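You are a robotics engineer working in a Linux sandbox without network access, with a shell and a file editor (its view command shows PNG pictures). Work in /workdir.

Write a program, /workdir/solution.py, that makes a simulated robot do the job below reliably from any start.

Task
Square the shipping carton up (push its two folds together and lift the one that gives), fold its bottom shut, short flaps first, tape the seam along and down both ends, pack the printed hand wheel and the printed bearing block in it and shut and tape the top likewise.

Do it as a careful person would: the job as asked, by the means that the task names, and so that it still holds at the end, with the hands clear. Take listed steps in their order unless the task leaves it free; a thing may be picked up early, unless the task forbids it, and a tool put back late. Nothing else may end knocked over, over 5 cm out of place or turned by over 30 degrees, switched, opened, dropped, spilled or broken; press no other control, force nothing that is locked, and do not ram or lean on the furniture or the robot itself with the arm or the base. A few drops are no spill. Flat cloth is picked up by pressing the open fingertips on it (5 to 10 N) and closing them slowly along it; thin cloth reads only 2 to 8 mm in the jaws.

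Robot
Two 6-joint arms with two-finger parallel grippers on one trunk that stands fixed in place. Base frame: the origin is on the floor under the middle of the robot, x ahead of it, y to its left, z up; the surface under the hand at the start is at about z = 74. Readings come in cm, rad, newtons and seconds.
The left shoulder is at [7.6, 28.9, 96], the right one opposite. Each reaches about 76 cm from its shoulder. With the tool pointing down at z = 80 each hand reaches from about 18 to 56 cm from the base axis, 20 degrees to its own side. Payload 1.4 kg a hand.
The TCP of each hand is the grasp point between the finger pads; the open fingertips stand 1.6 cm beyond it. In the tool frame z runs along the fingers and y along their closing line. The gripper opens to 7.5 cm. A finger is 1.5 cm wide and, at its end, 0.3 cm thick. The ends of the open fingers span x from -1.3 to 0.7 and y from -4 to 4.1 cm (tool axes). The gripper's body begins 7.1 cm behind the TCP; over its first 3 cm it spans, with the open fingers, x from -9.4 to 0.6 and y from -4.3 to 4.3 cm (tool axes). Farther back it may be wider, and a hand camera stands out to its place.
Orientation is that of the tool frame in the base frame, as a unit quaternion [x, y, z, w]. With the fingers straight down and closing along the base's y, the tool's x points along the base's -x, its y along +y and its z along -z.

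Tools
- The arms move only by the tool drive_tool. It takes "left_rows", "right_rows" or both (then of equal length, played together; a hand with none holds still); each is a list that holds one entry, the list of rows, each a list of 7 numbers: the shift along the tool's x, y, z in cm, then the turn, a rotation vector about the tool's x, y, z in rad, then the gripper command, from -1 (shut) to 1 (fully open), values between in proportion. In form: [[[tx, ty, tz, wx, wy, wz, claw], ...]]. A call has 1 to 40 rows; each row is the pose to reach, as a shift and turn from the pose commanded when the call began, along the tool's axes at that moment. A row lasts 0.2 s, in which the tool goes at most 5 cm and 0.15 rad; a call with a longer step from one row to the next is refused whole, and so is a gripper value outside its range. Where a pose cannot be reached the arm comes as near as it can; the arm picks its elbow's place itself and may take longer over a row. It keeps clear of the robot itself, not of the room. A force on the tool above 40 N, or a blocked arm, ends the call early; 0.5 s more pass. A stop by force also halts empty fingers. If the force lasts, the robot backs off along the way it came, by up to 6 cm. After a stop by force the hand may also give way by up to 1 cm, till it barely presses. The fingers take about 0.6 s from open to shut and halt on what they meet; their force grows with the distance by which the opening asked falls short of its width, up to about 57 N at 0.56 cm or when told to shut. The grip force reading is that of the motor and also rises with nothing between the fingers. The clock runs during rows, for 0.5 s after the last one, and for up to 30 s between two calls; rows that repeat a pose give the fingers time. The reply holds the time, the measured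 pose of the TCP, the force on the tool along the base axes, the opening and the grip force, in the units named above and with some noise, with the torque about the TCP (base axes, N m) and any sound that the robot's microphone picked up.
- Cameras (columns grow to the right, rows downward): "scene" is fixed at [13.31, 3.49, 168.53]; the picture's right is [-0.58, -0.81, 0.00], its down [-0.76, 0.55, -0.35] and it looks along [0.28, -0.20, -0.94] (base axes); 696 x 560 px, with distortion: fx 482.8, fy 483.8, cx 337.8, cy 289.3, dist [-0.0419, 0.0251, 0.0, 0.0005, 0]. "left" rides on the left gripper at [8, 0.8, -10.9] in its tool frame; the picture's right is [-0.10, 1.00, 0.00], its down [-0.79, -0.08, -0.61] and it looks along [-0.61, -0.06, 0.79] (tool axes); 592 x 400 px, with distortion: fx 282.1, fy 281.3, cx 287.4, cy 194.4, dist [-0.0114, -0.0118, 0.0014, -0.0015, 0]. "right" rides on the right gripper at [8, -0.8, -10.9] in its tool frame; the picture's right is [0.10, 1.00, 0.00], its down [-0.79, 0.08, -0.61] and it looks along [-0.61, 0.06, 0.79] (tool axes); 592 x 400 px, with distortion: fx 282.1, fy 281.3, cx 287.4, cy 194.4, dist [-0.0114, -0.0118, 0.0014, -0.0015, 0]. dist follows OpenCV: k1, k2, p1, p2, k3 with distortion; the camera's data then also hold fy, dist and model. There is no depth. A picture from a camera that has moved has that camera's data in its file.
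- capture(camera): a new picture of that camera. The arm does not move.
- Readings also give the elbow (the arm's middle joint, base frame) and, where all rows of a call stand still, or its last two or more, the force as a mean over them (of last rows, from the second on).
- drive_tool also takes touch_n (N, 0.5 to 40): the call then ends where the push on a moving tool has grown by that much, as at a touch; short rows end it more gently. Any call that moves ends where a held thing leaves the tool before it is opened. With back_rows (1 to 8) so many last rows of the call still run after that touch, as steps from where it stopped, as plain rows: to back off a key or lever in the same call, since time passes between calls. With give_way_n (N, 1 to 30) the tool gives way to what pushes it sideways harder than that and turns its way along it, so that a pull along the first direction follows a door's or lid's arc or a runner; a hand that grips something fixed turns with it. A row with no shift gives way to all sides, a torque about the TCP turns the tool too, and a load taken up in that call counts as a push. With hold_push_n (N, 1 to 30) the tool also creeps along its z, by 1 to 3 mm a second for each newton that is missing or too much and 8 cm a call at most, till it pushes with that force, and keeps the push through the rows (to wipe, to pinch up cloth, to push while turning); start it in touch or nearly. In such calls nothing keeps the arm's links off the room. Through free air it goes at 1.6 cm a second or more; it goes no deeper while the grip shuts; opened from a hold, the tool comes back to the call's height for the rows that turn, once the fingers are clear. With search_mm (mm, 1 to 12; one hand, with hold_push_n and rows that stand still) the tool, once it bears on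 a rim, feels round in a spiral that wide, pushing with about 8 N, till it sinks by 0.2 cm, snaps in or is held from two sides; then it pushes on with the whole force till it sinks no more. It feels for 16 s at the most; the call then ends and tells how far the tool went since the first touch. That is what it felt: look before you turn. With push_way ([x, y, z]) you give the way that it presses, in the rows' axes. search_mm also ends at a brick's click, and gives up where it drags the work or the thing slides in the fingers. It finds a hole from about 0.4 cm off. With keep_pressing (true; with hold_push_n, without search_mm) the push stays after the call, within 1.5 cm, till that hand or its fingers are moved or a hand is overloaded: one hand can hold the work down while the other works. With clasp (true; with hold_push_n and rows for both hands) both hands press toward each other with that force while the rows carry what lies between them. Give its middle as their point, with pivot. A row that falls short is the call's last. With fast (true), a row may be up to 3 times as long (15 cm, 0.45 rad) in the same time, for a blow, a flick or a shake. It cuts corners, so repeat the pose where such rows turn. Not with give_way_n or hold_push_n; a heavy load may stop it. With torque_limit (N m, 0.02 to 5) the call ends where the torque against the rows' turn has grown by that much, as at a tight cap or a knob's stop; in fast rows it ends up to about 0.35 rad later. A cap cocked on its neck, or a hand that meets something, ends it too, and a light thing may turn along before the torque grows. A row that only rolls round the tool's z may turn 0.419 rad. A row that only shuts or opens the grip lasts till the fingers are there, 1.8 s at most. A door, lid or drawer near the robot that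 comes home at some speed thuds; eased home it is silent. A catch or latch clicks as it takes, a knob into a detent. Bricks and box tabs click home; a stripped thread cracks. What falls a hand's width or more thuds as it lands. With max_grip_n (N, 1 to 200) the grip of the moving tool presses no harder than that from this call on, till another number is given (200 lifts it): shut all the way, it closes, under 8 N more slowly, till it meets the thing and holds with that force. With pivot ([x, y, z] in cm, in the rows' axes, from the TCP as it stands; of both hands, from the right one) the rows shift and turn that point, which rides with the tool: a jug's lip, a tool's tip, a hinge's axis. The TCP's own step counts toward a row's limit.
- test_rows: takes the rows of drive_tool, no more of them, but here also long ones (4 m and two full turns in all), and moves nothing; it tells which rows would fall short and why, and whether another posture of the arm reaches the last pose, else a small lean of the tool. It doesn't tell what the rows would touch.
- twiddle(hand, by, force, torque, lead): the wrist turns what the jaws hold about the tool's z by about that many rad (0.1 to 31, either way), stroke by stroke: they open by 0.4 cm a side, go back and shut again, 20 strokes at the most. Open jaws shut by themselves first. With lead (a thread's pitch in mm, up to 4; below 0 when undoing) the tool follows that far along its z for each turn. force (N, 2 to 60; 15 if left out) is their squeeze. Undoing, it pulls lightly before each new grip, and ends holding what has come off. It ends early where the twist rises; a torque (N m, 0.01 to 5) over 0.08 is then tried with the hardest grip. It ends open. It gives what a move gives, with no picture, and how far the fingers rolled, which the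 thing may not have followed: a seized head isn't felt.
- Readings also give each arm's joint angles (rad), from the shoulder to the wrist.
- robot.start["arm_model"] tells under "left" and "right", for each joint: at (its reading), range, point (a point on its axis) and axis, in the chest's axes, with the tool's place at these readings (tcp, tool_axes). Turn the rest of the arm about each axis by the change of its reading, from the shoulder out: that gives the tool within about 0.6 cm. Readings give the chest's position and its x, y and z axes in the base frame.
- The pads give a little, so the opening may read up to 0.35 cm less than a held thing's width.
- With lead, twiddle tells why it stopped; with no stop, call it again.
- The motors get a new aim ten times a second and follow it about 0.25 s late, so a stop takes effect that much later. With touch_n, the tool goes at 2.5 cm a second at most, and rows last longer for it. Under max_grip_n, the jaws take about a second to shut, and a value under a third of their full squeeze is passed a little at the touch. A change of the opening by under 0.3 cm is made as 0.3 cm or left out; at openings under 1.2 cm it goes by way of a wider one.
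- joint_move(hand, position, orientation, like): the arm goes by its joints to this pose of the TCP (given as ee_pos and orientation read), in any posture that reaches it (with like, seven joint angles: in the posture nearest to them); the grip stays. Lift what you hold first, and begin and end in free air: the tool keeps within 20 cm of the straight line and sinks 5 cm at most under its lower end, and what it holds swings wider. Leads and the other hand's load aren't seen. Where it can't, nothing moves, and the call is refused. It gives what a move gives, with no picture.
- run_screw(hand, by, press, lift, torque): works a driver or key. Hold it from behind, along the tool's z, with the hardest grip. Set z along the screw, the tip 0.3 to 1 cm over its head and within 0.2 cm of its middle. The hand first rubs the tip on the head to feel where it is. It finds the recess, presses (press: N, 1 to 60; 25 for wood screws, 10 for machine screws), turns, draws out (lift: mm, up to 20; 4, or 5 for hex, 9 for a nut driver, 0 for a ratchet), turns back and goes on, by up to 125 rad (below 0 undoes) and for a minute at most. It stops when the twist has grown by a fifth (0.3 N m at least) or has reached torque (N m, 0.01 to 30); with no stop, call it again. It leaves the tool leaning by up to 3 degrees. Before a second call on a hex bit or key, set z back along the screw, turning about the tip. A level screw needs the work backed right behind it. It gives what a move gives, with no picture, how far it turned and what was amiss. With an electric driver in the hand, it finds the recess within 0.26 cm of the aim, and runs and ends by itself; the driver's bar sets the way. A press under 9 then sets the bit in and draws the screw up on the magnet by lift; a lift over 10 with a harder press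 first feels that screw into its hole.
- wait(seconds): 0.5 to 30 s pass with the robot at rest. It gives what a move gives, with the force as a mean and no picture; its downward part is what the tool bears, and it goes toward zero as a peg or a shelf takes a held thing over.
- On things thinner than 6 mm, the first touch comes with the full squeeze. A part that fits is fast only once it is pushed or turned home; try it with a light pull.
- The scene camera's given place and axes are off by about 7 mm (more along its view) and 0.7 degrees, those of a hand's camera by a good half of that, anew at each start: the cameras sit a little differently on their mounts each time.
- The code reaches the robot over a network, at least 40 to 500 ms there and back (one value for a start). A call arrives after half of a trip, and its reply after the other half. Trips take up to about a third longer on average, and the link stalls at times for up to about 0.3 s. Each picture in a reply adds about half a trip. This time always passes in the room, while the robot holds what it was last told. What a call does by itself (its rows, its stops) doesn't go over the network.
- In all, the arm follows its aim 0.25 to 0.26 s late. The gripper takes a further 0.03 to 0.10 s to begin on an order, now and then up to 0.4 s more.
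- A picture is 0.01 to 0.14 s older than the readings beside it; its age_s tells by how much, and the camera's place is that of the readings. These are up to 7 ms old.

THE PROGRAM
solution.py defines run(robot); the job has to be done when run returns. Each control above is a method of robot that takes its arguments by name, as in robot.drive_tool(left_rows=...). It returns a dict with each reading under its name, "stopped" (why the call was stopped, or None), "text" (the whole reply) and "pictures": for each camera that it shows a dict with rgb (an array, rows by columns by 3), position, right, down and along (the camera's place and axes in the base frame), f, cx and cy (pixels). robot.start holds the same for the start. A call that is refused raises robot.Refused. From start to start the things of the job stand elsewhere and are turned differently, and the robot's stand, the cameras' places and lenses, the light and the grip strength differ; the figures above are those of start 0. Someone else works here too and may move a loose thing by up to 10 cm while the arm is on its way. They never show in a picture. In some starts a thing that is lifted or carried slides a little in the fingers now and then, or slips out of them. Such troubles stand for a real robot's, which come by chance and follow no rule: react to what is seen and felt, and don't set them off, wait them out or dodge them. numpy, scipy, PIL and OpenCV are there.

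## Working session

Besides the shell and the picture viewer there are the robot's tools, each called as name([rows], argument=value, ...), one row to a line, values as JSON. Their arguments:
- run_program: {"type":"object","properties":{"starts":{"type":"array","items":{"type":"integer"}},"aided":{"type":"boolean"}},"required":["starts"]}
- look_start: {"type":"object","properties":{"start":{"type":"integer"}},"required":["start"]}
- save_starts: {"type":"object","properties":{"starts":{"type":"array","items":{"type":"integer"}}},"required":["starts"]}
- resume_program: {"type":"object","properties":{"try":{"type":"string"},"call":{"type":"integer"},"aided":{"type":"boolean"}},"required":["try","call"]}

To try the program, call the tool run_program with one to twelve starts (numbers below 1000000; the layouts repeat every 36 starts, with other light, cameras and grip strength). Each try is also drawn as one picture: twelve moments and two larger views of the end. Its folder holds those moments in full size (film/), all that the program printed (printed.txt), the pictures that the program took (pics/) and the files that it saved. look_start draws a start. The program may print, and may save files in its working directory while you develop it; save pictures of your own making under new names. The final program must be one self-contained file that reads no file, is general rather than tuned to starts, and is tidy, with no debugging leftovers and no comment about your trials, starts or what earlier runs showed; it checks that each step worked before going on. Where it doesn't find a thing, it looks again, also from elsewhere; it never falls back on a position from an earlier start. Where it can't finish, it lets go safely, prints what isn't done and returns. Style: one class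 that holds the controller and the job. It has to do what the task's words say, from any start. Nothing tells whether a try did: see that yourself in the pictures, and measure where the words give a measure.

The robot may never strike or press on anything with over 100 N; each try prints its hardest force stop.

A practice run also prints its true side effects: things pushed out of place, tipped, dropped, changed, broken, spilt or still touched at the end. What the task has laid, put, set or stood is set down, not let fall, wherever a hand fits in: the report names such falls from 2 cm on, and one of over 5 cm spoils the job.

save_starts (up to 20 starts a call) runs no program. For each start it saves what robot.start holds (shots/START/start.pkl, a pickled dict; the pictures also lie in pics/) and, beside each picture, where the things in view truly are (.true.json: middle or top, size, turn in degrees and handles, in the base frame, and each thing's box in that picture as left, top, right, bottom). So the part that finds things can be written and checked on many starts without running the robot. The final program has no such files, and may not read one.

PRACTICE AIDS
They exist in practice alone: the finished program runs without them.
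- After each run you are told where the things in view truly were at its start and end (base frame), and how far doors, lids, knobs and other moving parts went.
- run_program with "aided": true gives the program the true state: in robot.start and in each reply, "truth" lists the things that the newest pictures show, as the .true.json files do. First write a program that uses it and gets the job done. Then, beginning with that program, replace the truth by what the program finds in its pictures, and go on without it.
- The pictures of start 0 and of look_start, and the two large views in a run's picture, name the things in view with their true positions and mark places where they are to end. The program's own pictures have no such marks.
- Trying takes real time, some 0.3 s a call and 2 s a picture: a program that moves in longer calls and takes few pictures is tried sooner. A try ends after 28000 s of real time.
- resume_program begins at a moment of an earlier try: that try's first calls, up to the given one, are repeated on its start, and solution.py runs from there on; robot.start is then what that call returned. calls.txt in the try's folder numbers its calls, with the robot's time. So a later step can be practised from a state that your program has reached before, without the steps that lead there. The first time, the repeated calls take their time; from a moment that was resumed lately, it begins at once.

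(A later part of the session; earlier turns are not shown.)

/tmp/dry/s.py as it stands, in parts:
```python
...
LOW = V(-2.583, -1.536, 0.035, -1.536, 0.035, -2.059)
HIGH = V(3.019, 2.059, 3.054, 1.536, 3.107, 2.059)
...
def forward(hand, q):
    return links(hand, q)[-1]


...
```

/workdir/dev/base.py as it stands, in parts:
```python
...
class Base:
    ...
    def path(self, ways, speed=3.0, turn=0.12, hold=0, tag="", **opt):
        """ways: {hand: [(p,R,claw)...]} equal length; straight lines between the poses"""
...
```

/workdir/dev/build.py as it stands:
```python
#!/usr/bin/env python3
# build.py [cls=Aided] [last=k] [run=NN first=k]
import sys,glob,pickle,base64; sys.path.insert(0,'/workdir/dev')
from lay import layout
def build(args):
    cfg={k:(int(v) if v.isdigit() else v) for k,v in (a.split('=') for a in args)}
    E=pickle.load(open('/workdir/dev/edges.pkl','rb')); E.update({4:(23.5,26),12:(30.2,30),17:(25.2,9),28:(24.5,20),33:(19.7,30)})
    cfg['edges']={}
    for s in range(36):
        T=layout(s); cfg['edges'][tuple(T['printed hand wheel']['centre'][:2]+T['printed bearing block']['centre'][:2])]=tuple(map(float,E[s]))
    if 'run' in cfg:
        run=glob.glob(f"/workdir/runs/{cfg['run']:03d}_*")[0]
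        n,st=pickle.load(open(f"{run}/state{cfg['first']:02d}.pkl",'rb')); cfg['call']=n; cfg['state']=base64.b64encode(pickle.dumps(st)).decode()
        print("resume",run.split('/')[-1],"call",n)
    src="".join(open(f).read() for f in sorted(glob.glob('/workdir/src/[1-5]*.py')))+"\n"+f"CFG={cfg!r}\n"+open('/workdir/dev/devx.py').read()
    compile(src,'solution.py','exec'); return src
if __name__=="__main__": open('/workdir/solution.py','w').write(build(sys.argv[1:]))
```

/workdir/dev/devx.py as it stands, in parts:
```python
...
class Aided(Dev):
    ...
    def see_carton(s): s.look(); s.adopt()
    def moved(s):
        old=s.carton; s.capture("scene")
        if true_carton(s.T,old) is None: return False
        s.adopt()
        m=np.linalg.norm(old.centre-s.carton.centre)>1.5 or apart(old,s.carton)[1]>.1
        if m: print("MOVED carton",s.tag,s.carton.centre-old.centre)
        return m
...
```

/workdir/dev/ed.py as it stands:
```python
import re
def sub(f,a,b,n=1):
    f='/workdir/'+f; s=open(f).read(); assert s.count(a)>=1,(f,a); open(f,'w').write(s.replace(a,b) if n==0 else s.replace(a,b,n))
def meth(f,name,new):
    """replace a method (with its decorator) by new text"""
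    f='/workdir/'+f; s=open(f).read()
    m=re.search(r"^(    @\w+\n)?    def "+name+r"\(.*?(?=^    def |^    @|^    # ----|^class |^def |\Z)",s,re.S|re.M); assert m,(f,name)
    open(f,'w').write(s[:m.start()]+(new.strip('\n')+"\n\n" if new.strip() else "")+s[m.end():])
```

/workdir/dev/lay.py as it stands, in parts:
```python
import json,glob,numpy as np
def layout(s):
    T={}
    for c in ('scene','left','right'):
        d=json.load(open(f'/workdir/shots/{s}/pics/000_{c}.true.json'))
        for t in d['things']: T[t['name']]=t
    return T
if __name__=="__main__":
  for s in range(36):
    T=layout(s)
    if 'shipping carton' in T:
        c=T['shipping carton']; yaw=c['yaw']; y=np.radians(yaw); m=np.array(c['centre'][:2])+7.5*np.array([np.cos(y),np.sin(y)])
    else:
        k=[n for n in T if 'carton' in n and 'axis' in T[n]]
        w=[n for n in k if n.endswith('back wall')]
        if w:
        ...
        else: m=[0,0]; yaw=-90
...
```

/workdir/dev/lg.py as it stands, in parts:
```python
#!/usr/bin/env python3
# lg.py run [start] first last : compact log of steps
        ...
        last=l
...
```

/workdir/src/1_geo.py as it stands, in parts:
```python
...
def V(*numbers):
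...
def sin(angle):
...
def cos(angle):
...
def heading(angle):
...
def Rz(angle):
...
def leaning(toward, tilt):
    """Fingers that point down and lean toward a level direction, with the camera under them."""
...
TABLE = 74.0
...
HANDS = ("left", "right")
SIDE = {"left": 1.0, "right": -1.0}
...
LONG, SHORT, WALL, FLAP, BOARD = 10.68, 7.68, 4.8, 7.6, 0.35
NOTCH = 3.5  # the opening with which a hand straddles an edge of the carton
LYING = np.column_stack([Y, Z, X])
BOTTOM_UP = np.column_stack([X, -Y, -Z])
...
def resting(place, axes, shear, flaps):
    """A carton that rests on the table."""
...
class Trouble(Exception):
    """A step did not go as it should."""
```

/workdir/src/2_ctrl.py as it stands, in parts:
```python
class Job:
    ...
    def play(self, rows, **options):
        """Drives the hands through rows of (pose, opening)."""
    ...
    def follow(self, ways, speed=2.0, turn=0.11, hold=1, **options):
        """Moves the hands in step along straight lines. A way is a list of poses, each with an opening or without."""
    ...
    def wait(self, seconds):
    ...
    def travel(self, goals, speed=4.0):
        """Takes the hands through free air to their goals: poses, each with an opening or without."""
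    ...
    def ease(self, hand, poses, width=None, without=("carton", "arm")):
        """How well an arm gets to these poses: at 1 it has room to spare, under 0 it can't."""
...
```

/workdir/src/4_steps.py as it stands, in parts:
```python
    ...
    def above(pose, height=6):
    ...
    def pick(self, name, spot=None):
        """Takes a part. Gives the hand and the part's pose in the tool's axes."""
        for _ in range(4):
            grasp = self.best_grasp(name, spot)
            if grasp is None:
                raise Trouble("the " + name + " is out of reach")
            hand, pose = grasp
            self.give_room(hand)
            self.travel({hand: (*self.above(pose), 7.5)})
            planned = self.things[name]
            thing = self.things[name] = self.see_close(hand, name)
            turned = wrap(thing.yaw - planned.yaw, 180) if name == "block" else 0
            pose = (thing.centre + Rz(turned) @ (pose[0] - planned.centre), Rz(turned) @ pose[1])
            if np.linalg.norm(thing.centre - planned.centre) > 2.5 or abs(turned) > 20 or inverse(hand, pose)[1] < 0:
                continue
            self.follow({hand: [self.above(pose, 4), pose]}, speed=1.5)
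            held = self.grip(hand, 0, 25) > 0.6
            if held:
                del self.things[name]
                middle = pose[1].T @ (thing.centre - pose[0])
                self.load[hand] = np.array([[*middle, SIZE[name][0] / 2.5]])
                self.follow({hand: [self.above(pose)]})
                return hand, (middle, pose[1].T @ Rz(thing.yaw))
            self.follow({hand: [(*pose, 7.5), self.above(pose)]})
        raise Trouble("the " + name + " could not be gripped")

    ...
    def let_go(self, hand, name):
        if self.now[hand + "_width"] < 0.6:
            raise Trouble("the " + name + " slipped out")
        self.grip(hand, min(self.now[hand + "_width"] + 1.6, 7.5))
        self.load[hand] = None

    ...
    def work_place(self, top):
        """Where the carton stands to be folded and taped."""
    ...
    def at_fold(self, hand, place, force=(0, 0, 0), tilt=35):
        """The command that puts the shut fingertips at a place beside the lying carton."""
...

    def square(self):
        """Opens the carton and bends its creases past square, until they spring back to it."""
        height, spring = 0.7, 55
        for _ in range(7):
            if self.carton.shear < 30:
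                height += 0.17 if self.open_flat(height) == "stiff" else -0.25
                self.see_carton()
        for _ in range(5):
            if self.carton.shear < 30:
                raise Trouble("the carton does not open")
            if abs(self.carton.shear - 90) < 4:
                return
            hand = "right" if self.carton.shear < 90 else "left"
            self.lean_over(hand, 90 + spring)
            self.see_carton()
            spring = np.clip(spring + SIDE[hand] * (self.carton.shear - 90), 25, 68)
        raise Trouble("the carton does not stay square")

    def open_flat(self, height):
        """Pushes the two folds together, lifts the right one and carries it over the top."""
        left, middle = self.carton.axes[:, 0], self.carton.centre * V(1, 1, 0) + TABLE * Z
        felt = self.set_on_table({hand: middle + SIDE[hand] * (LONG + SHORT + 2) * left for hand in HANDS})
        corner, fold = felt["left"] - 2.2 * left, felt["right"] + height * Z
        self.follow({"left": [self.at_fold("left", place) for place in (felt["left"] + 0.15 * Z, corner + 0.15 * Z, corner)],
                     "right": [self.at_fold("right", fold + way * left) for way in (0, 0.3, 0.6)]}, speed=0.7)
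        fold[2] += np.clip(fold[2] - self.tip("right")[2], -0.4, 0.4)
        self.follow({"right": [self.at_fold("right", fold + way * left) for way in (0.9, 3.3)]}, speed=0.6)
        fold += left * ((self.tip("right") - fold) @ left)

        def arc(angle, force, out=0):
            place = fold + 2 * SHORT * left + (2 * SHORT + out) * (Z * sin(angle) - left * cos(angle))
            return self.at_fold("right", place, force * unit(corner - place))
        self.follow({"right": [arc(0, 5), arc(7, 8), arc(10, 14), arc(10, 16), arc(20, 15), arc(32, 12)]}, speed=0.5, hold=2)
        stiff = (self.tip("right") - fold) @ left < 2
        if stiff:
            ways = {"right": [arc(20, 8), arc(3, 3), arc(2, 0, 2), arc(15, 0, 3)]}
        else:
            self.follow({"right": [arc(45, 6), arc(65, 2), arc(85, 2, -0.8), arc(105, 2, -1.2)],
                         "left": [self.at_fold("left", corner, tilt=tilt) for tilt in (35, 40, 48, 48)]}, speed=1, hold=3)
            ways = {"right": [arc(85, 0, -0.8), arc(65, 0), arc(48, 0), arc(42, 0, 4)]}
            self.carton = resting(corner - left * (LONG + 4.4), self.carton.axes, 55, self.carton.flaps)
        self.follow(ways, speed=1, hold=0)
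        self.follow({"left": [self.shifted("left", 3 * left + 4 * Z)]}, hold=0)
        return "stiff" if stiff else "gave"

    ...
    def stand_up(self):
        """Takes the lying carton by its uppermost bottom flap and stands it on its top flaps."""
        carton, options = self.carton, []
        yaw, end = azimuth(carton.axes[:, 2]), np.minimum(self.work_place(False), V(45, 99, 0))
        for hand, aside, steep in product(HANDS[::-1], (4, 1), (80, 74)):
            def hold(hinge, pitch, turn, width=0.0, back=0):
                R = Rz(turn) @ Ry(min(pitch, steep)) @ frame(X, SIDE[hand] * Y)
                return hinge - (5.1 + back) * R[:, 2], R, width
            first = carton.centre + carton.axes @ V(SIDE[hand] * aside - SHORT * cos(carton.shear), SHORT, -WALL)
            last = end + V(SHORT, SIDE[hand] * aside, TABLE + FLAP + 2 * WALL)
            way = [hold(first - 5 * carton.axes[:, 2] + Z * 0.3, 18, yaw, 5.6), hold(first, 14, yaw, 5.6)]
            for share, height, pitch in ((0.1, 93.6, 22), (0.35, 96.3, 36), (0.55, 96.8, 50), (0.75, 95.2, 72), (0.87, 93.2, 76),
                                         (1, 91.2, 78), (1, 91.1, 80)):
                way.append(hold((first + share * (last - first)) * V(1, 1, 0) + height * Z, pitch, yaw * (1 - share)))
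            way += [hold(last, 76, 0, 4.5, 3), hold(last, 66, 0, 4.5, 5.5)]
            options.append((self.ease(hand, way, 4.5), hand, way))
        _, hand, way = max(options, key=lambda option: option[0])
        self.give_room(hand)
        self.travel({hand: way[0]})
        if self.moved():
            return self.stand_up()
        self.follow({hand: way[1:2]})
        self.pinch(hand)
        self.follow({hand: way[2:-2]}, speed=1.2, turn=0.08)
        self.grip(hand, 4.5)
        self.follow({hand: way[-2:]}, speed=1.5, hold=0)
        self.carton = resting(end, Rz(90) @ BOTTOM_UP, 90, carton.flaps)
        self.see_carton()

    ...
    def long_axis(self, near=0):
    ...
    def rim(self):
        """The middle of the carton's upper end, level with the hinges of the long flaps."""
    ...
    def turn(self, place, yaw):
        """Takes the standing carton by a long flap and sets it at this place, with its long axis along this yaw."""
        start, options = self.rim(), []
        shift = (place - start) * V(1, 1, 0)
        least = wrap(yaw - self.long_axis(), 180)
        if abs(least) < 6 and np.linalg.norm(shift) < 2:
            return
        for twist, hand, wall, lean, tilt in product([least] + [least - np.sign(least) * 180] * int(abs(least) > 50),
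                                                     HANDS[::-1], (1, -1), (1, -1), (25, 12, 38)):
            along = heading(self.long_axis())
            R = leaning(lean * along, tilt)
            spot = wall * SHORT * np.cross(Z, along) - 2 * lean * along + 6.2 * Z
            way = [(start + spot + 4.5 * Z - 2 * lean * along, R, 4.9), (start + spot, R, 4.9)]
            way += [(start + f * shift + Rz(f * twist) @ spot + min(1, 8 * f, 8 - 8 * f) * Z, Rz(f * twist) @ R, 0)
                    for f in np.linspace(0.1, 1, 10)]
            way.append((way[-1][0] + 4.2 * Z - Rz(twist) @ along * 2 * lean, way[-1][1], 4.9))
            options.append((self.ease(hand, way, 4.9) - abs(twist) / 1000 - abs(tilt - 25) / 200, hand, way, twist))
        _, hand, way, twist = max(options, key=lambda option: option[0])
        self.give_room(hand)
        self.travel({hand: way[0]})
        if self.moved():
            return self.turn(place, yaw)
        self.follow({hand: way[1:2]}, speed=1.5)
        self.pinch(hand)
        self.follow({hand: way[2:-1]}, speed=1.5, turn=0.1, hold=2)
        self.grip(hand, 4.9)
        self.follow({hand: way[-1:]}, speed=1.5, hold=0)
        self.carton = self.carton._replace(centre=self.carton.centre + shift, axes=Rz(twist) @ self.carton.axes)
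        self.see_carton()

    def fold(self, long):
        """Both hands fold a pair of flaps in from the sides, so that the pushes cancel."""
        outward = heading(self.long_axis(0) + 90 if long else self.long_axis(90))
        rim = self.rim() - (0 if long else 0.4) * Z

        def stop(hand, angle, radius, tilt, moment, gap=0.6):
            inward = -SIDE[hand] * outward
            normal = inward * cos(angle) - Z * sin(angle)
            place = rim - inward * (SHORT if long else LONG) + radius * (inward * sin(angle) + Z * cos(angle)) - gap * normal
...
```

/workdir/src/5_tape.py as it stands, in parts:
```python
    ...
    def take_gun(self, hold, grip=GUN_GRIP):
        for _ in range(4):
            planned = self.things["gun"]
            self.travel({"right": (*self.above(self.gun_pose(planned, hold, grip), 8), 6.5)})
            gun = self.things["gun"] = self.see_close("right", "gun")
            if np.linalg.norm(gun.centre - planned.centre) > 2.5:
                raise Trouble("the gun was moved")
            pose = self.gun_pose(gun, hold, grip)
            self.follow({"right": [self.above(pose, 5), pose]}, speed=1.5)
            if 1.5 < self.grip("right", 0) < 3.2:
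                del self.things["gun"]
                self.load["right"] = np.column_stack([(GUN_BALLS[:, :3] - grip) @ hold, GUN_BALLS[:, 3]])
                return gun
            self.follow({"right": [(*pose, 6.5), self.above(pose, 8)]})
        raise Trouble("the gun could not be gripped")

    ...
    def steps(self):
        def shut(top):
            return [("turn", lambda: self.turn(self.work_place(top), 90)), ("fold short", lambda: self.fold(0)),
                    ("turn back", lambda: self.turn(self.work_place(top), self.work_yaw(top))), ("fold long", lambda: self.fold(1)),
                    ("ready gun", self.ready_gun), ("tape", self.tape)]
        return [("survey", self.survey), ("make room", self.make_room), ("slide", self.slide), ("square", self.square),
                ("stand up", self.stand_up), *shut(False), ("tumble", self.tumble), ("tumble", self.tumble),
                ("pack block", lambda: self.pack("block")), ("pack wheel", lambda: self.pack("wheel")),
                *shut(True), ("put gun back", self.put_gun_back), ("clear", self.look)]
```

```bash
cd /workdir; cat dev/e6.py dev/e10.py | cut -c1-220; grep -o "C@[^t]*\|lW=[0-9]*\|l_b=[-0-9]*\|r_b=[-0-9]*" runs/018_start27/printed.txt | tr '\n' ' ' | sed 's/C@/\n/g'; echo; for r in 022 023 024; do echo $r;  grep -o "C@[^t]*\|lW=[0-9]*\|l_b=[-0-9]*\|r_b=[-0-9]*" runs/${r}_start27/printed.txt | tr '\n' ' ' | sed 's/C@/\n/g' | uniq | head -16; done
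```

```text
def run(robot):
    b = Base(robot); b.shot("scene"); b.tell(b.now["truth"])
    H = {"left":V(43.8,1.1,90.8),"right":V(43.6,-20.2,90.8)}
    def pose(a, yaw, r=5.5, off=.5, al=30, th=72):
        out={}
        for h in HANDS:
            n=Rz(yaw)@V(0,-SIDE[h],0); s,c=np.sin(np.radians(a)),np.cos(np.radians(a))
            out[h]=at(H[h]+r*(s*n+c*V(0,0,1))+off*(-c*n+s*V(0,0,1)), Rz(yaw)@clasp_R(h,th,al,1), -1)
        return out
    b.path({"right":[(V(45,-14,106),flap_R(0,50,-1))]})
    b.swing({"right":(V(43,-28,104),clasp_R("right",60,35,1),-1),"left":(V(42,12,101),clasp_R("left",60,35,1),-1)},max_grip_n=200)
    b.path(seq([pose(0,-15,off=3)]),hold=1); b.shot("scene")
    for a in range(0,150,15):
        b.path(seq([pose(a,-15*max(0,1-a/75))]),speed=1,hold=1,tag=f"a={a}")
        if a in (45,90,135): b.shot("scene")
    b.path(seq([pose(a,0) for a in (110,90,70,50)]),speed=1,hold=1); b.shot("scene")
    b.path(seq([pose(30,0,r=11)]),speed=2,hold=10); b.shot("scene")
    b.now=robot.wait(seconds=20); b.log()
def run(robot):
    b = Base(robot); b.shot("scene"); b.tell(b.now["truth"])
    w=walls(b); print(w)
    ey=unit((w["left"]-w["right"])*V(1,1,0)); c=(w["left"]+w["right"])/2; c[2]=90.8
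    H={h:c+SIDE[h]*ey*10.68 for h in HANDS}; N={h:-SIDE[h]*ey for h in HANDS}
    def P(a,r,t,M,gap=.6): return {h:fold_pose(h,H[h],N[h],a,r,t,M,gap=gap) for h in HANDS}
    b.path(seq([P(135,4,25,.1),P(110,4.3,28,.05),P(90,4.5,32,0),P(60,5,40,0),P(40,5.5,45,0)]),speed=1,hold=1); b.shot("scene")
    b.now=robot.wait(seconds=10); b.log("w")
    b.path(seq([P(60,5.3,40,.1),P(90,4.5,32,.15),P(120,4,27,.25),P(150,4,22,.25)]),speed=1,hold=1)
    b.now=robot.wait(seconds=15); b.log("w")
    b.path(seq([P(135,4,25,.1),P(110,4.3,28,.05),P(90,4.5,32,0),P(60,5,40,0),P(40,5.5,45,0)]),speed=1,hold=1); b.shot("scene")
    b.now=robot.wait(seconds=10); b.log("w")
    b.now=robot.wait(seconds=30); b.log("w")

[43.4, -7.5, 74.2] y-95.0  lW=81 r_b=-0 l_b=0 
[43.4, -7.5, 74.2] y-95.0  lW=81 l_b=0 r_b=-0 
[43.4, -7.5, 74.2] y-95.0  lW=81 r_b=-0 l_b=0 
[43.4, -7.2, 74.8] y-96.0  lW=88 r_b=-0 l_b=0 
[47.5, -6.9, 74.5] y-94.0  lW=87 r_b=-0 l_b=0 
[47.5, -6.9, 74.2] y-94.0  lW=89 r_b=-0 l_b=0 
[47.5, -6.9, 74.2] y-94.0  lW=81 l_b=0 r_b=-0 
[47.5, -6.9, 74.2] y-94.0  lW=81 l_b=0 r_b=-0 
[47.5, -6.9, 74.2] y-94.0  lW=81 l_b=0 r_b=-0 
[47.5, -6.9, 74.2] y-94.0  lW=81 l_b=0 r_b=-0 
[47.5, -6.9, 74.2] y-94.0  lW=81 r_b=-0 l_b=0 
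[47.5, -6.9, 74.2] y-94.0  lW=81 l_b=0 r_b=-0 
022

[47.6, -6.7, 74.4] y-93.0  lW=82 r_b=-0 l_b=0 
[48.0, -6.4, 74.3] y-93.0  lW=78 r_b=-0 l_b=0 
[48.1, -6.4, 74.2] y-93.0  lW=78 r_b=-0 l_b=0 
[48.1, -6.4, 74.3] y-93.0  lW=76 r_b=-0 l_b=0 
[48.2, -6.3, 74.3] y-93.0  lW=77 r_b=-0 l_b=0 
[48.3, -6.2, 74.2] y-93.0  lW=77 r_b=-0 l_b=0 
[48.2, -6.0, 74.3] y-92.0  lW=75 r_b=-0 l_b=0 
[48.2, -6.0, 74.2] y-92.0  lW=75 r_b=-0 l_b=0 
[48.2, -5.6, 74.3] y-92.0  lW=72 r_b=-0 l_b=0 
[48.2, -4.6, 74.2] y-94.0  lW=68 r_b=-0 l_b=0 
[48.2, -4.0, 74.2] y-91.0  lW=66 r_b=-0 l_b=0 
[47.5, -2.7, 74.4] y-90.0  lW=59 r_b=-0 l_b=0 
[46.9, -2.4, 74.8] y-92.0  lW=60 r_b=-0 l_b=0 
[46.9, -2.4, 74.8] y-92.0  lW=59 r_b=-0 l_b=0 
[47.4, -2.4, 74.2] y-90.0  lW=59 r_b=-0 l_b=0 
023

[43.3, -8.0, 74.2] y-94.0  lW=93 l_b=-0 r_b=0 
[43.3, -8.0, 74.2] y-94.0  lW=93 r_b=0 l_b=-0 
[43.3, -8.0, 74.2] y-94.0  lW=93 l_b=-0 r_b=0 
[43.3, -8.0, 74.2] y-94.0  lW=93 r_b=0 l_b=-0 
[43.3, -8.0, 74.2] y-94.0  lW=93 l_b=-0 r_b=0 
[43.3, -8.0, 74.2] y-94.0  lW=93 r_b=0 l_b=-0 
[43.3, -7.9, 74.2] y-95.0  lW=92 r_b=0 l_b=-0 
[34.0, -8.8, 86.7] y-90.0  lW=88 r_b=0 l_b=-0 
[35.7, -9.0, 86.4] y-91.0  lW=92 r_b=0 l_b=-0 
024

[35.7, -9.0, 86.4] y-91.0  lW=92 r_b=0 l_b=-0 
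[35.6, -9.0, 86.4] y-91.0  lW=92 r_b=0 l_b=-0 
[35.6, -9.0, 86.4] y-91.0  lW=92 l_b=-0 r_b=0 
[35.6, -9.5, 86.4] y-89.0  lW=90 r_b=40 l_b=43 
[35.6, -9.5, 86.4] y-89.0  lW=90 r_b=88 l_b=89 
[35.6, -9.4, 86.4] y-90.0  lW=87 r_b=143 l_b=151 
[35.6, -9.4, 86.4] y-90.0  lW=87 r_b=162 l_b=161 
```

```bash
cd /workdir; cp src/4_steps.py dev/old_steps_lean.py; python3 - <<'E'
import sys; sys.path.insert(0,'dev')
from ed import *
meth('src/4_steps.py','lean_over','')
sub('src/1_geo.py',"NOTCH = 3.5  # the opening with which a hand straddles an edge of the carton\n","")
meth('src/4_steps.py','square','''
    def open_up(self):
        height = 0.7
        for _ in range(7):
            height += 0.17 if self.open_flat(height) == "stiff" else -0.25
            self.see_carton()
            if self.carton.shear > 30:
                return
        raise Trouble("the carton does not open")
''')
sub('src/4_steps.py','''arc(105, 2, -1.2)],
                         "left": [self.at_fold("left", corner, tilt=tilt) for tilt in (35, 40, 48, 48)]}, speed=1, hold=3)''','''arc(107, 2, -1.2)],
                         "left": [self.at_fold("left", corner, tilt=tilt) for tilt in (35, 40, 48, 52)]}, speed=1)
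            self.wait(25)''')
sub('src/4_steps.py','''arc(48, 0), arc(42, 0, 4)]''','''arc(52, 0), arc(47, 0, 4)]''')
sub('src/4_steps.py','''            first = carton.centre + carton.axes @ V(SIDE[hand] * aside - SHORT * cos(carton.shear), SHORT, -WALL)
            last = end + V(SHORT, SIDE[hand] * aside, TABLE + FLAP + 2 * WALL)
            way = [hold(first - 5 * carton.axes[:, 2] + Z * 0.3, 18, yaw, 5.6), hold(first, 14, yaw, 5.6)]
            for share, height, pitch in ((0.1, 93.6, 22), (0.35, 96.3, 36), (0.55, 96.8, 50), (0.75, 95.2, 72), (0.87, 93.2, 76),
                                         (1, 91.2, 78), (1, 91.1, 80)):
                way.append(hold((first + share * (last - first)) * V(1, 1, 0) + height * Z, pitch, yaw * (1 - share)))
''','''            first = carton.centre + carton.axes @ V(SIDE[hand] * aside - 2, deep / 2, -WALL)
            last = end + V(deep / 2, SIDE[hand] * aside - 2, 0)
            way = [hold(first - 5 * carton.axes[:, 2] + Z, flat + 4, yaw, 5.6), hold(first, flat, yaw, 5.6)]
            for share, tipped, pitch in ((0.1, 14, flat + 8), (0.35, 32, flat + 22), (0.55, 48, 52), (0.75, 70, 72), (0.87, 81, 76),
                                         (1, 90, 78), (1, 90, 80)):
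                height = TABLE + 0.1 + deep * cos(tipped) + (FLAP + 2 * WALL) * sin(tipped)
                way.append(hold((first + share * (last - first)) * V(1, 1, 0) + height * Z, pitch, yaw * (1 - share)))
''')
sub('src/4_steps.py','''        for hand, aside, steep in product(HANDS[::-1], (4, 1), (80, 74)):''','''        deep = 2 * SHORT * sin(carton.shear)
        for hand, aside, steep, flat in product(HANDS[::-1], (3, 0), (80, 74), (14, 22, 30)):''')
sub('src/4_steps.py','''options.append((self.ease(hand, way, 4.5), hand, way))''','''options.append((self.ease(hand, way, 4.5) - flat / 200, hand, way))''')
sub('src/4_steps.py','''resting(end, Rz(90) @ BOTTOM_UP, 90, carton.flaps)''','''resting(end, Rz(90) @ BOTTOM_UP, carton.shear, carton.flaps)''')
sub('src/4_steps.py','''    def fold(self, long):''','''    def square(self):
        """Bends the creases of the standing carton past square until it keeps square by itself."""
        over, seconds, release = 133, 45, 91
        for _ in range(5):
            self.twist(over, seconds, release)
            off = self.carton.shear - 90
            if abs(off) < 4.5:
                return
            over, seconds, release = 133 if off < 0 else 55, np.clip(3 * abs(off) - 10, 1, 58), release - np.clip(off, -4, 4)
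        raise Trouble("the carton does not stay square")

    def twist(self, over, seconds, release):
        """Both hands take the short flaps, hold the walls at one angle for a time and let them go at another."""
        start, yaw, shear = self.rim(), self.long_axis(90), self.carton.shear
        shift = (self.work_place(False) - start) * V(1, 1, 0)
        stops = [(0, shear, 4.5, 6), (0, shear, 0, 6), *[(f, shear + f * (over - shear), 0.5, 0) for f in np.linspace(0, 1, 6)],
                 (1, (over + release) / 2, 0.5, 0), (1, release, 0, 0), (1, release, 4.2, 4.5)]

        def grips(hand, tilt):
            poses = []
            for share, angle, lift, width in stops:
                turn = yaw + share * (90 - yaw)
                wall = heading(turn + angle - 180)
                place = start + share * shift + SIDE[hand] * LONG * heading(turn) + (5.8 + lift) * Z - (1 + lift / 2.5) * wall
                poses.append((place, leaning(wall, tilt), width))
            return poses
        ways = {hand: max((grips(hand, tilt) for tilt in (20, 10, 30, 40)), key=lambda poses: self.ease(hand, poses, 4.5))
                for hand in HANDS}
        self.travel({hand: ways[hand][0] for hand in HANDS})
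        if self.moved():
            return self.twist(over, seconds, release)
        self.follow({hand: ways[hand][1:2] for hand in HANDS}, speed=1.5)
        self.pinch(*HANDS)
        self.follow({hand: ways[hand][2:-3] for hand in HANDS}, speed=1.2, turn=0.1)
        for _ in range(2):
            self.wait(seconds / 2)
        self.follow({hand: ways[hand][-3:-1] for hand in HANDS}, speed=1.2, turn=0.1, hold=2)
        self.grip(4.5, *HANDS)
        self.follow({hand: ways[hand][-1:] for hand in HANDS}, speed=1.5, hold=0)
        self.carton = resting(start + shift, Rz(90) @ BOTTOM_UP, 90, self.carton.flaps)
        self.see_carton()

    def fold(self, long):''')
meth('src/4_steps.py','pinch','''
    def pinch(self, *hands):
        if self.grip(0, *hands, force=30) < 0.12:
            self.grip(5, *hands)
            self.follow({hand: [self.above(self.aim[hand])] for hand in hands}, hold=0)
            raise Trouble("the fingers missed the flap")
''')
meth('src/2_ctrl.py','grip','''
    def grip(self, width, *hands, force=200):
        self.play({hand: [(self.aim[hand], width)] * 5 for hand in hands}, max_grip_n=force)
        return min(self.now[hand + "_width"] for hand in hands)
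''')
sub('src/4_steps.py','self.grip(hand, 0, 25)','self.grip(0, hand, force=25)')
sub('src/4_steps.py','self.grip(hand, min(self.now[hand + "_width"] + 1.6, 7.5))','self.grip(min(self.now[hand + "_width"] + 1.6, 7.5), hand)')
sub('src/4_steps.py','self.grip(hand, 4.5)','self.grip(4.5, hand)')
sub('src/4_steps.py','self.grip(hand, 4.9)','self.grip(4.9, hand)')
sub('src/5_tape.py','self.grip("right", 0)','self.grip(0, "right")')
sub('src/5_tape.py','("square", self.square),','("open", self.open_up),')
sub('src/5_tape.py','''[("turn", lambda: self.turn(self.work_place(top), 90)), (''','''[("turn", lambda: self.turn(self.work_place(top), 90)) if top else ("square", self.square), (''')
E
grep -n "self.grip(" src/*.py | cut -c1-110; python3 dev/build.py run=44 first=3
```

```text
src/4_steps.py:63:            held = self.grip(0, hand, force=25) > 0.6
src/4_steps.py:105:        self.grip(min(self.now[hand + "_width"] + 1.6, 7.5), hand)
src/4_steps.py:280:        self.grip(4.5, hand)
src/4_steps.py:286:        if self.grip(0, *hands, force=30) < 0.12:
src/4_steps.py:287:            self.grip(5, *hands)
src/4_steps.py:333:        self.grip(4.9, hand)
src/4_steps.py:375:        self.grip(4.5, *HANDS)
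src/5_tape.py:20:            if 1.5 < self.grip(0, "right") < 3.2:
resume 044_start27 call 16
```

resume_program(try="044_start27", call=16, aided=true)

```text
start 27: the program ran to its end; ended at 105 s after 19 calls; force stops 0; side effects: post carton back bottom is still touched; picture: runs/051_start27/film.png
truly, at the start (base frame, cm): shipping carton middle [43.2, -5.5, 74.2], turned -90.0 degrees; printed hand wheel middle [33.0, 9.2, 75.5], turned 38.0 degrees; shipping carton inside top [39.0, -5.5, 81.8], turned -90.0 degrees; printed bearing block middle [57.3, 16.7, 75.7], turned 49.0 degrees; shipping carton back bottom flap middle [34.6, -20.5, 75.1], turned to 0.0 degrees (shut 90.0, open 0.0); shipping carton front bottom flap middle [34.6, -5.5, 74.2], turned to 0.0 degrees (shut 90.0, open 0.0); shipping carton left bottom flap middle [35.0, -2.5, 74.8], turned to 0.0 degrees (shut 90.0, open 0.0); shipping carton back wall middle [43.2, -20.5, 75.1], turned to 178.0 degrees (shut 90.0, open 0.0); shipping carton left wall middle [43.2, -2.5, 74.8], turned to 2.0 degrees (shut 90.0, open 0.0); shipping carton back top flap middle [51.8, -20.5, 75.1], turned to 0.0 degrees (shut 90.0, open 0.0); shipping carton front top flap middle [51.8, -5.5, 74.2], turned to 0.0 degrees (shut 90.0, open 0.0); shipping carton left top flap middle [51.4, -2.5, 74.8], turned to 0.0 degrees (shut 90.0, open 0.0); red tape gun middle [46.6, -44.1, 76.9], turned 10.0 degrees
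truly, at the end (base frame, cm): shipping carton middle [36.1, -4.9, 86.3], turned -92.0 degrees; printed hand wheel middle [33.2, 12.2, 75.5], turned 5.0 degrees; shipping carton inside top [43.3, -5.1, 91.3], turned -92.0 degrees; printed bearing block middle [57.3, 16.7, 75.7], turned 49.0 degrees; shipping carton back bottom flap middle [47.3, -14.1, 96.1], turned to 0.9 degrees (shut 90.0, open 0.0); shipping carton right bottom flap middle [40.7, -20.2, 95.1], turned to -1.1 degrees (shut 90.0, open 0.0); shipping carton back wall middle [48.1, -14.2, 87.5], turned to 126.2 degrees (shut 90.0, open 0.0); shipping carton right wall middle [41.6, -20.2, 86.9], turned to 53.8 degrees (shut 90.0, open 0.0); shipping carton front bottom flap middle [35.2, -4.8, 94.9], turned to -0.0 degrees (shut 90.0, open 0.0); shipping carton left bottom flap middle [41.8, 1.2, 95.2], turned to 0.0 degrees (shut 90.0, open 0.0); shipping carton back top flap middle [49.0, -14.2, 78.9], turned to 0.0 degrees (shut 90.0, open 0.0); shipping carton right top flap middle [42.4, -20.2, 78.7], turned to -0.0 degrees (shut 90.0, open 0.0); shipping carton left wall middle [42.6, 1.1, 86.9], turned to 53.8 degrees (shut 90.0, open 0.0); shipping carton front top flap middle [37.0, -4.9, 77.8], turned to 1.8 degrees (shut 90.0, open 0.0); shipping carton left top flap middle [43.5, 1.2, 78.7], turned to -1.4 degrees (shut 90.0, open 0.0); carton leaflet middle [76.6, -15.0, 87.3], turned -90.0 degrees
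truly, parts that move: shipping carton back bottom flap turns from 90 (shut) to 0 (open) degrees: 0 at the start, -8.8 to 10 on the way, 0.9 at the end; shipping carton front bottom flap turns from 90 (shut) to 0 (open) degrees: 0 at the start, 0 to 0 on the way, -0 at the end; shipping carton left bottom flap turns from 90 (shut) to 0 (open) degrees: 0 at the start, 0 to 0 on the way, 0 at the end; shipping carton back wall turns from 90 (shut) to 0 (open) degrees: 178 at the start, 70.1 to 178 on the way, 126.2 at the end; shipping carton left wall turns from 90 (shut) to 0 (open) degrees: 2 at the start, 2 to 109.9 on the way, 53.8 at the end; shipping carton back top flap turns from 90 (shut) to 0 (open) degrees: 0 at the start, 0 to 0 on the way, 0 at the end; shipping carton front top flap turns from 90 (shut) to 0 (open) degrees: 0 at the start, 0 to 8 on the way, 1.8 at the end; shipping carton left top flap turns from 90 (shut) to 0 (open) degrees: 0 at the start, -2.3 to 0 on the way, -1.4 at the end
FAIL 4 stand up call 34: Trouble('a pose was out of reach') @ stand_up:726 > grip:310 > play:1154 > play:291
```

```bash
cd /workdir; dev/lg.py 51 3 8 c | sed 's/|[-0-9 ]*$//' | cut -c1-170 | grep -v "^cap"
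```

```text
# STEP 3 open
[17] l7 [43.8 8.6 79.9] F[1.2 -0.2 -1.1] r7 [41.8 -33.6 79.8] F[0.3 0.6 1.4]  | [43.1 -12.5 74.7] +b y-3 sh=2 0 -0 - 0
[19] l8 [43.7 8.6 75.8] F[-6 10 19.9] r8 [41.6 -33.3 75.4] F[-2 2.5 6.6]
[20] l9 [43.7 6.5 76.1] F[-0.5 0.4 1.2] r9 [41.5 -33.1 76.3] F[-0.3 0.2 -0.6]  | [43.1 -12.8 74.7] +b y-3 sh=2 0 0 - 0
[21] r7 [41.9 -31.3 75.8] F[1.2 -6.5 1.4]  | [43.1 -12.4 74.8] +b y-2 tilt=1 sh=2 0 0 - 0
[22] r29 [40.8 -27.1 85.5] F[0.2 -6.1 0.3]  | [42.6 -10 79.7] +b y-4 tilt=1 sh=44 0 0 - -0
[23] l20 [44.1 7.2 75.9] F[-0.6 7.2 6.1] r20 [42.6 -11.6 90.4] F[0.6 -0.7 4.9]  | [43.6 -2.7 81.7] +b y-3 tilt=1 sh=109 0 0 - 0
[24] wait t=76.6  | [43.6 -2.7 81.7] +b y-3 tilt=1 sh=110 0 0 - 0
[25] r21 [41.7 -29.5 90.4] F[-2.1 0.7 -1]  | [43.2 -9.3 80.8] +b y-3 sh=59 0 0 - 0
[26] l3 [44 9.8 79.6] F[2.9 -1.2 -2.8]
# STEP 4 stand up
[28] l14 [30.1 47.9 97.1] F[-0.2 -0.8 -0.8]
[29] r22 [28.1 -13.6 89.9] F[0.3 1.1 -0.2] w5.57
[31] r4 [33.1 -13.7 88.6] F[0.1 -0.4 1] w5.57
[32] r5 [33.1 -13.7 88.7] F[0.6 0.5 -0.9] w0.31  | [43 -8.8 80.8] +b y-4 tilt=4 sh=52 0 -0 0 -9
[33] r24 [45.1 -14.8 96.9] F[1.3 -1 6.6] w0.28  | [41.1 -9.5 86.9] -t y88 tilt=6 sh=54 0 -0 -4 10
[34] r5 [45.4 -14.9 97.1] F[0.1 0.2 0.2] w4.51  | [42.1 -9.5 86.9] -t y88 tilt=5 sh=54 0 -0 -1 1
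```

```bash
cd /workdir; cat > dev/env.py <<'E'
import sys,glob,pickle; sys.path.insert(0,'/workdir/dev')
from build import build
exec(compile(build([]),'/tmp/s.py','exec')); open('/tmp/s.py','w').write(build([]))
def rundir(r):
    r=str(r).split(':'); return sorted(glob.glob(f"/workdir/runs/{int(r[0]):03d}_start{r[1] if len(r)>1 else '*'}"))[0]
E
python3 - <<'E'
exec(open('/workdir/dev/env.py').read())
d=pickle.load(open(glob.glob(rundir(51)+'/cap035*')[0],'rb')); print(np.degrees(d['q']['right']),np.degrees(LOW),np.degrees(HIGH))
p,R=forward('right',d['q']['right']); print(p,R.round(2).tolist())
E
grep -h "out of reach" runs/0[0-3]*/printed.txt | cut -c1-300 | sort | uniq -c | sort -rn | head -3
```

```text
[ 30.   21.3  84.2  56.8 100.1 -59.6] [-148.  -88.    2.  -88.    2. -118.] [173. 118. 175.  88. 178. 118.]
[ 45.4 -14.9  97.1] [[-0.03, -0.94, 0.35], [-1.0, 0.03, -0.0], [-0.01, -0.35, -0.94]]
      2 !! out of reach right  -0.301
      2 !! out of reach left  -0.015
      1 SystemError: !! swing goal out of reach left [ 39.1    0.1  102.25] (array([ 0.74,  0.96,  0.24,  1.81,  1.54, -0.16]), np.float64(-0.27737051804779655))
```

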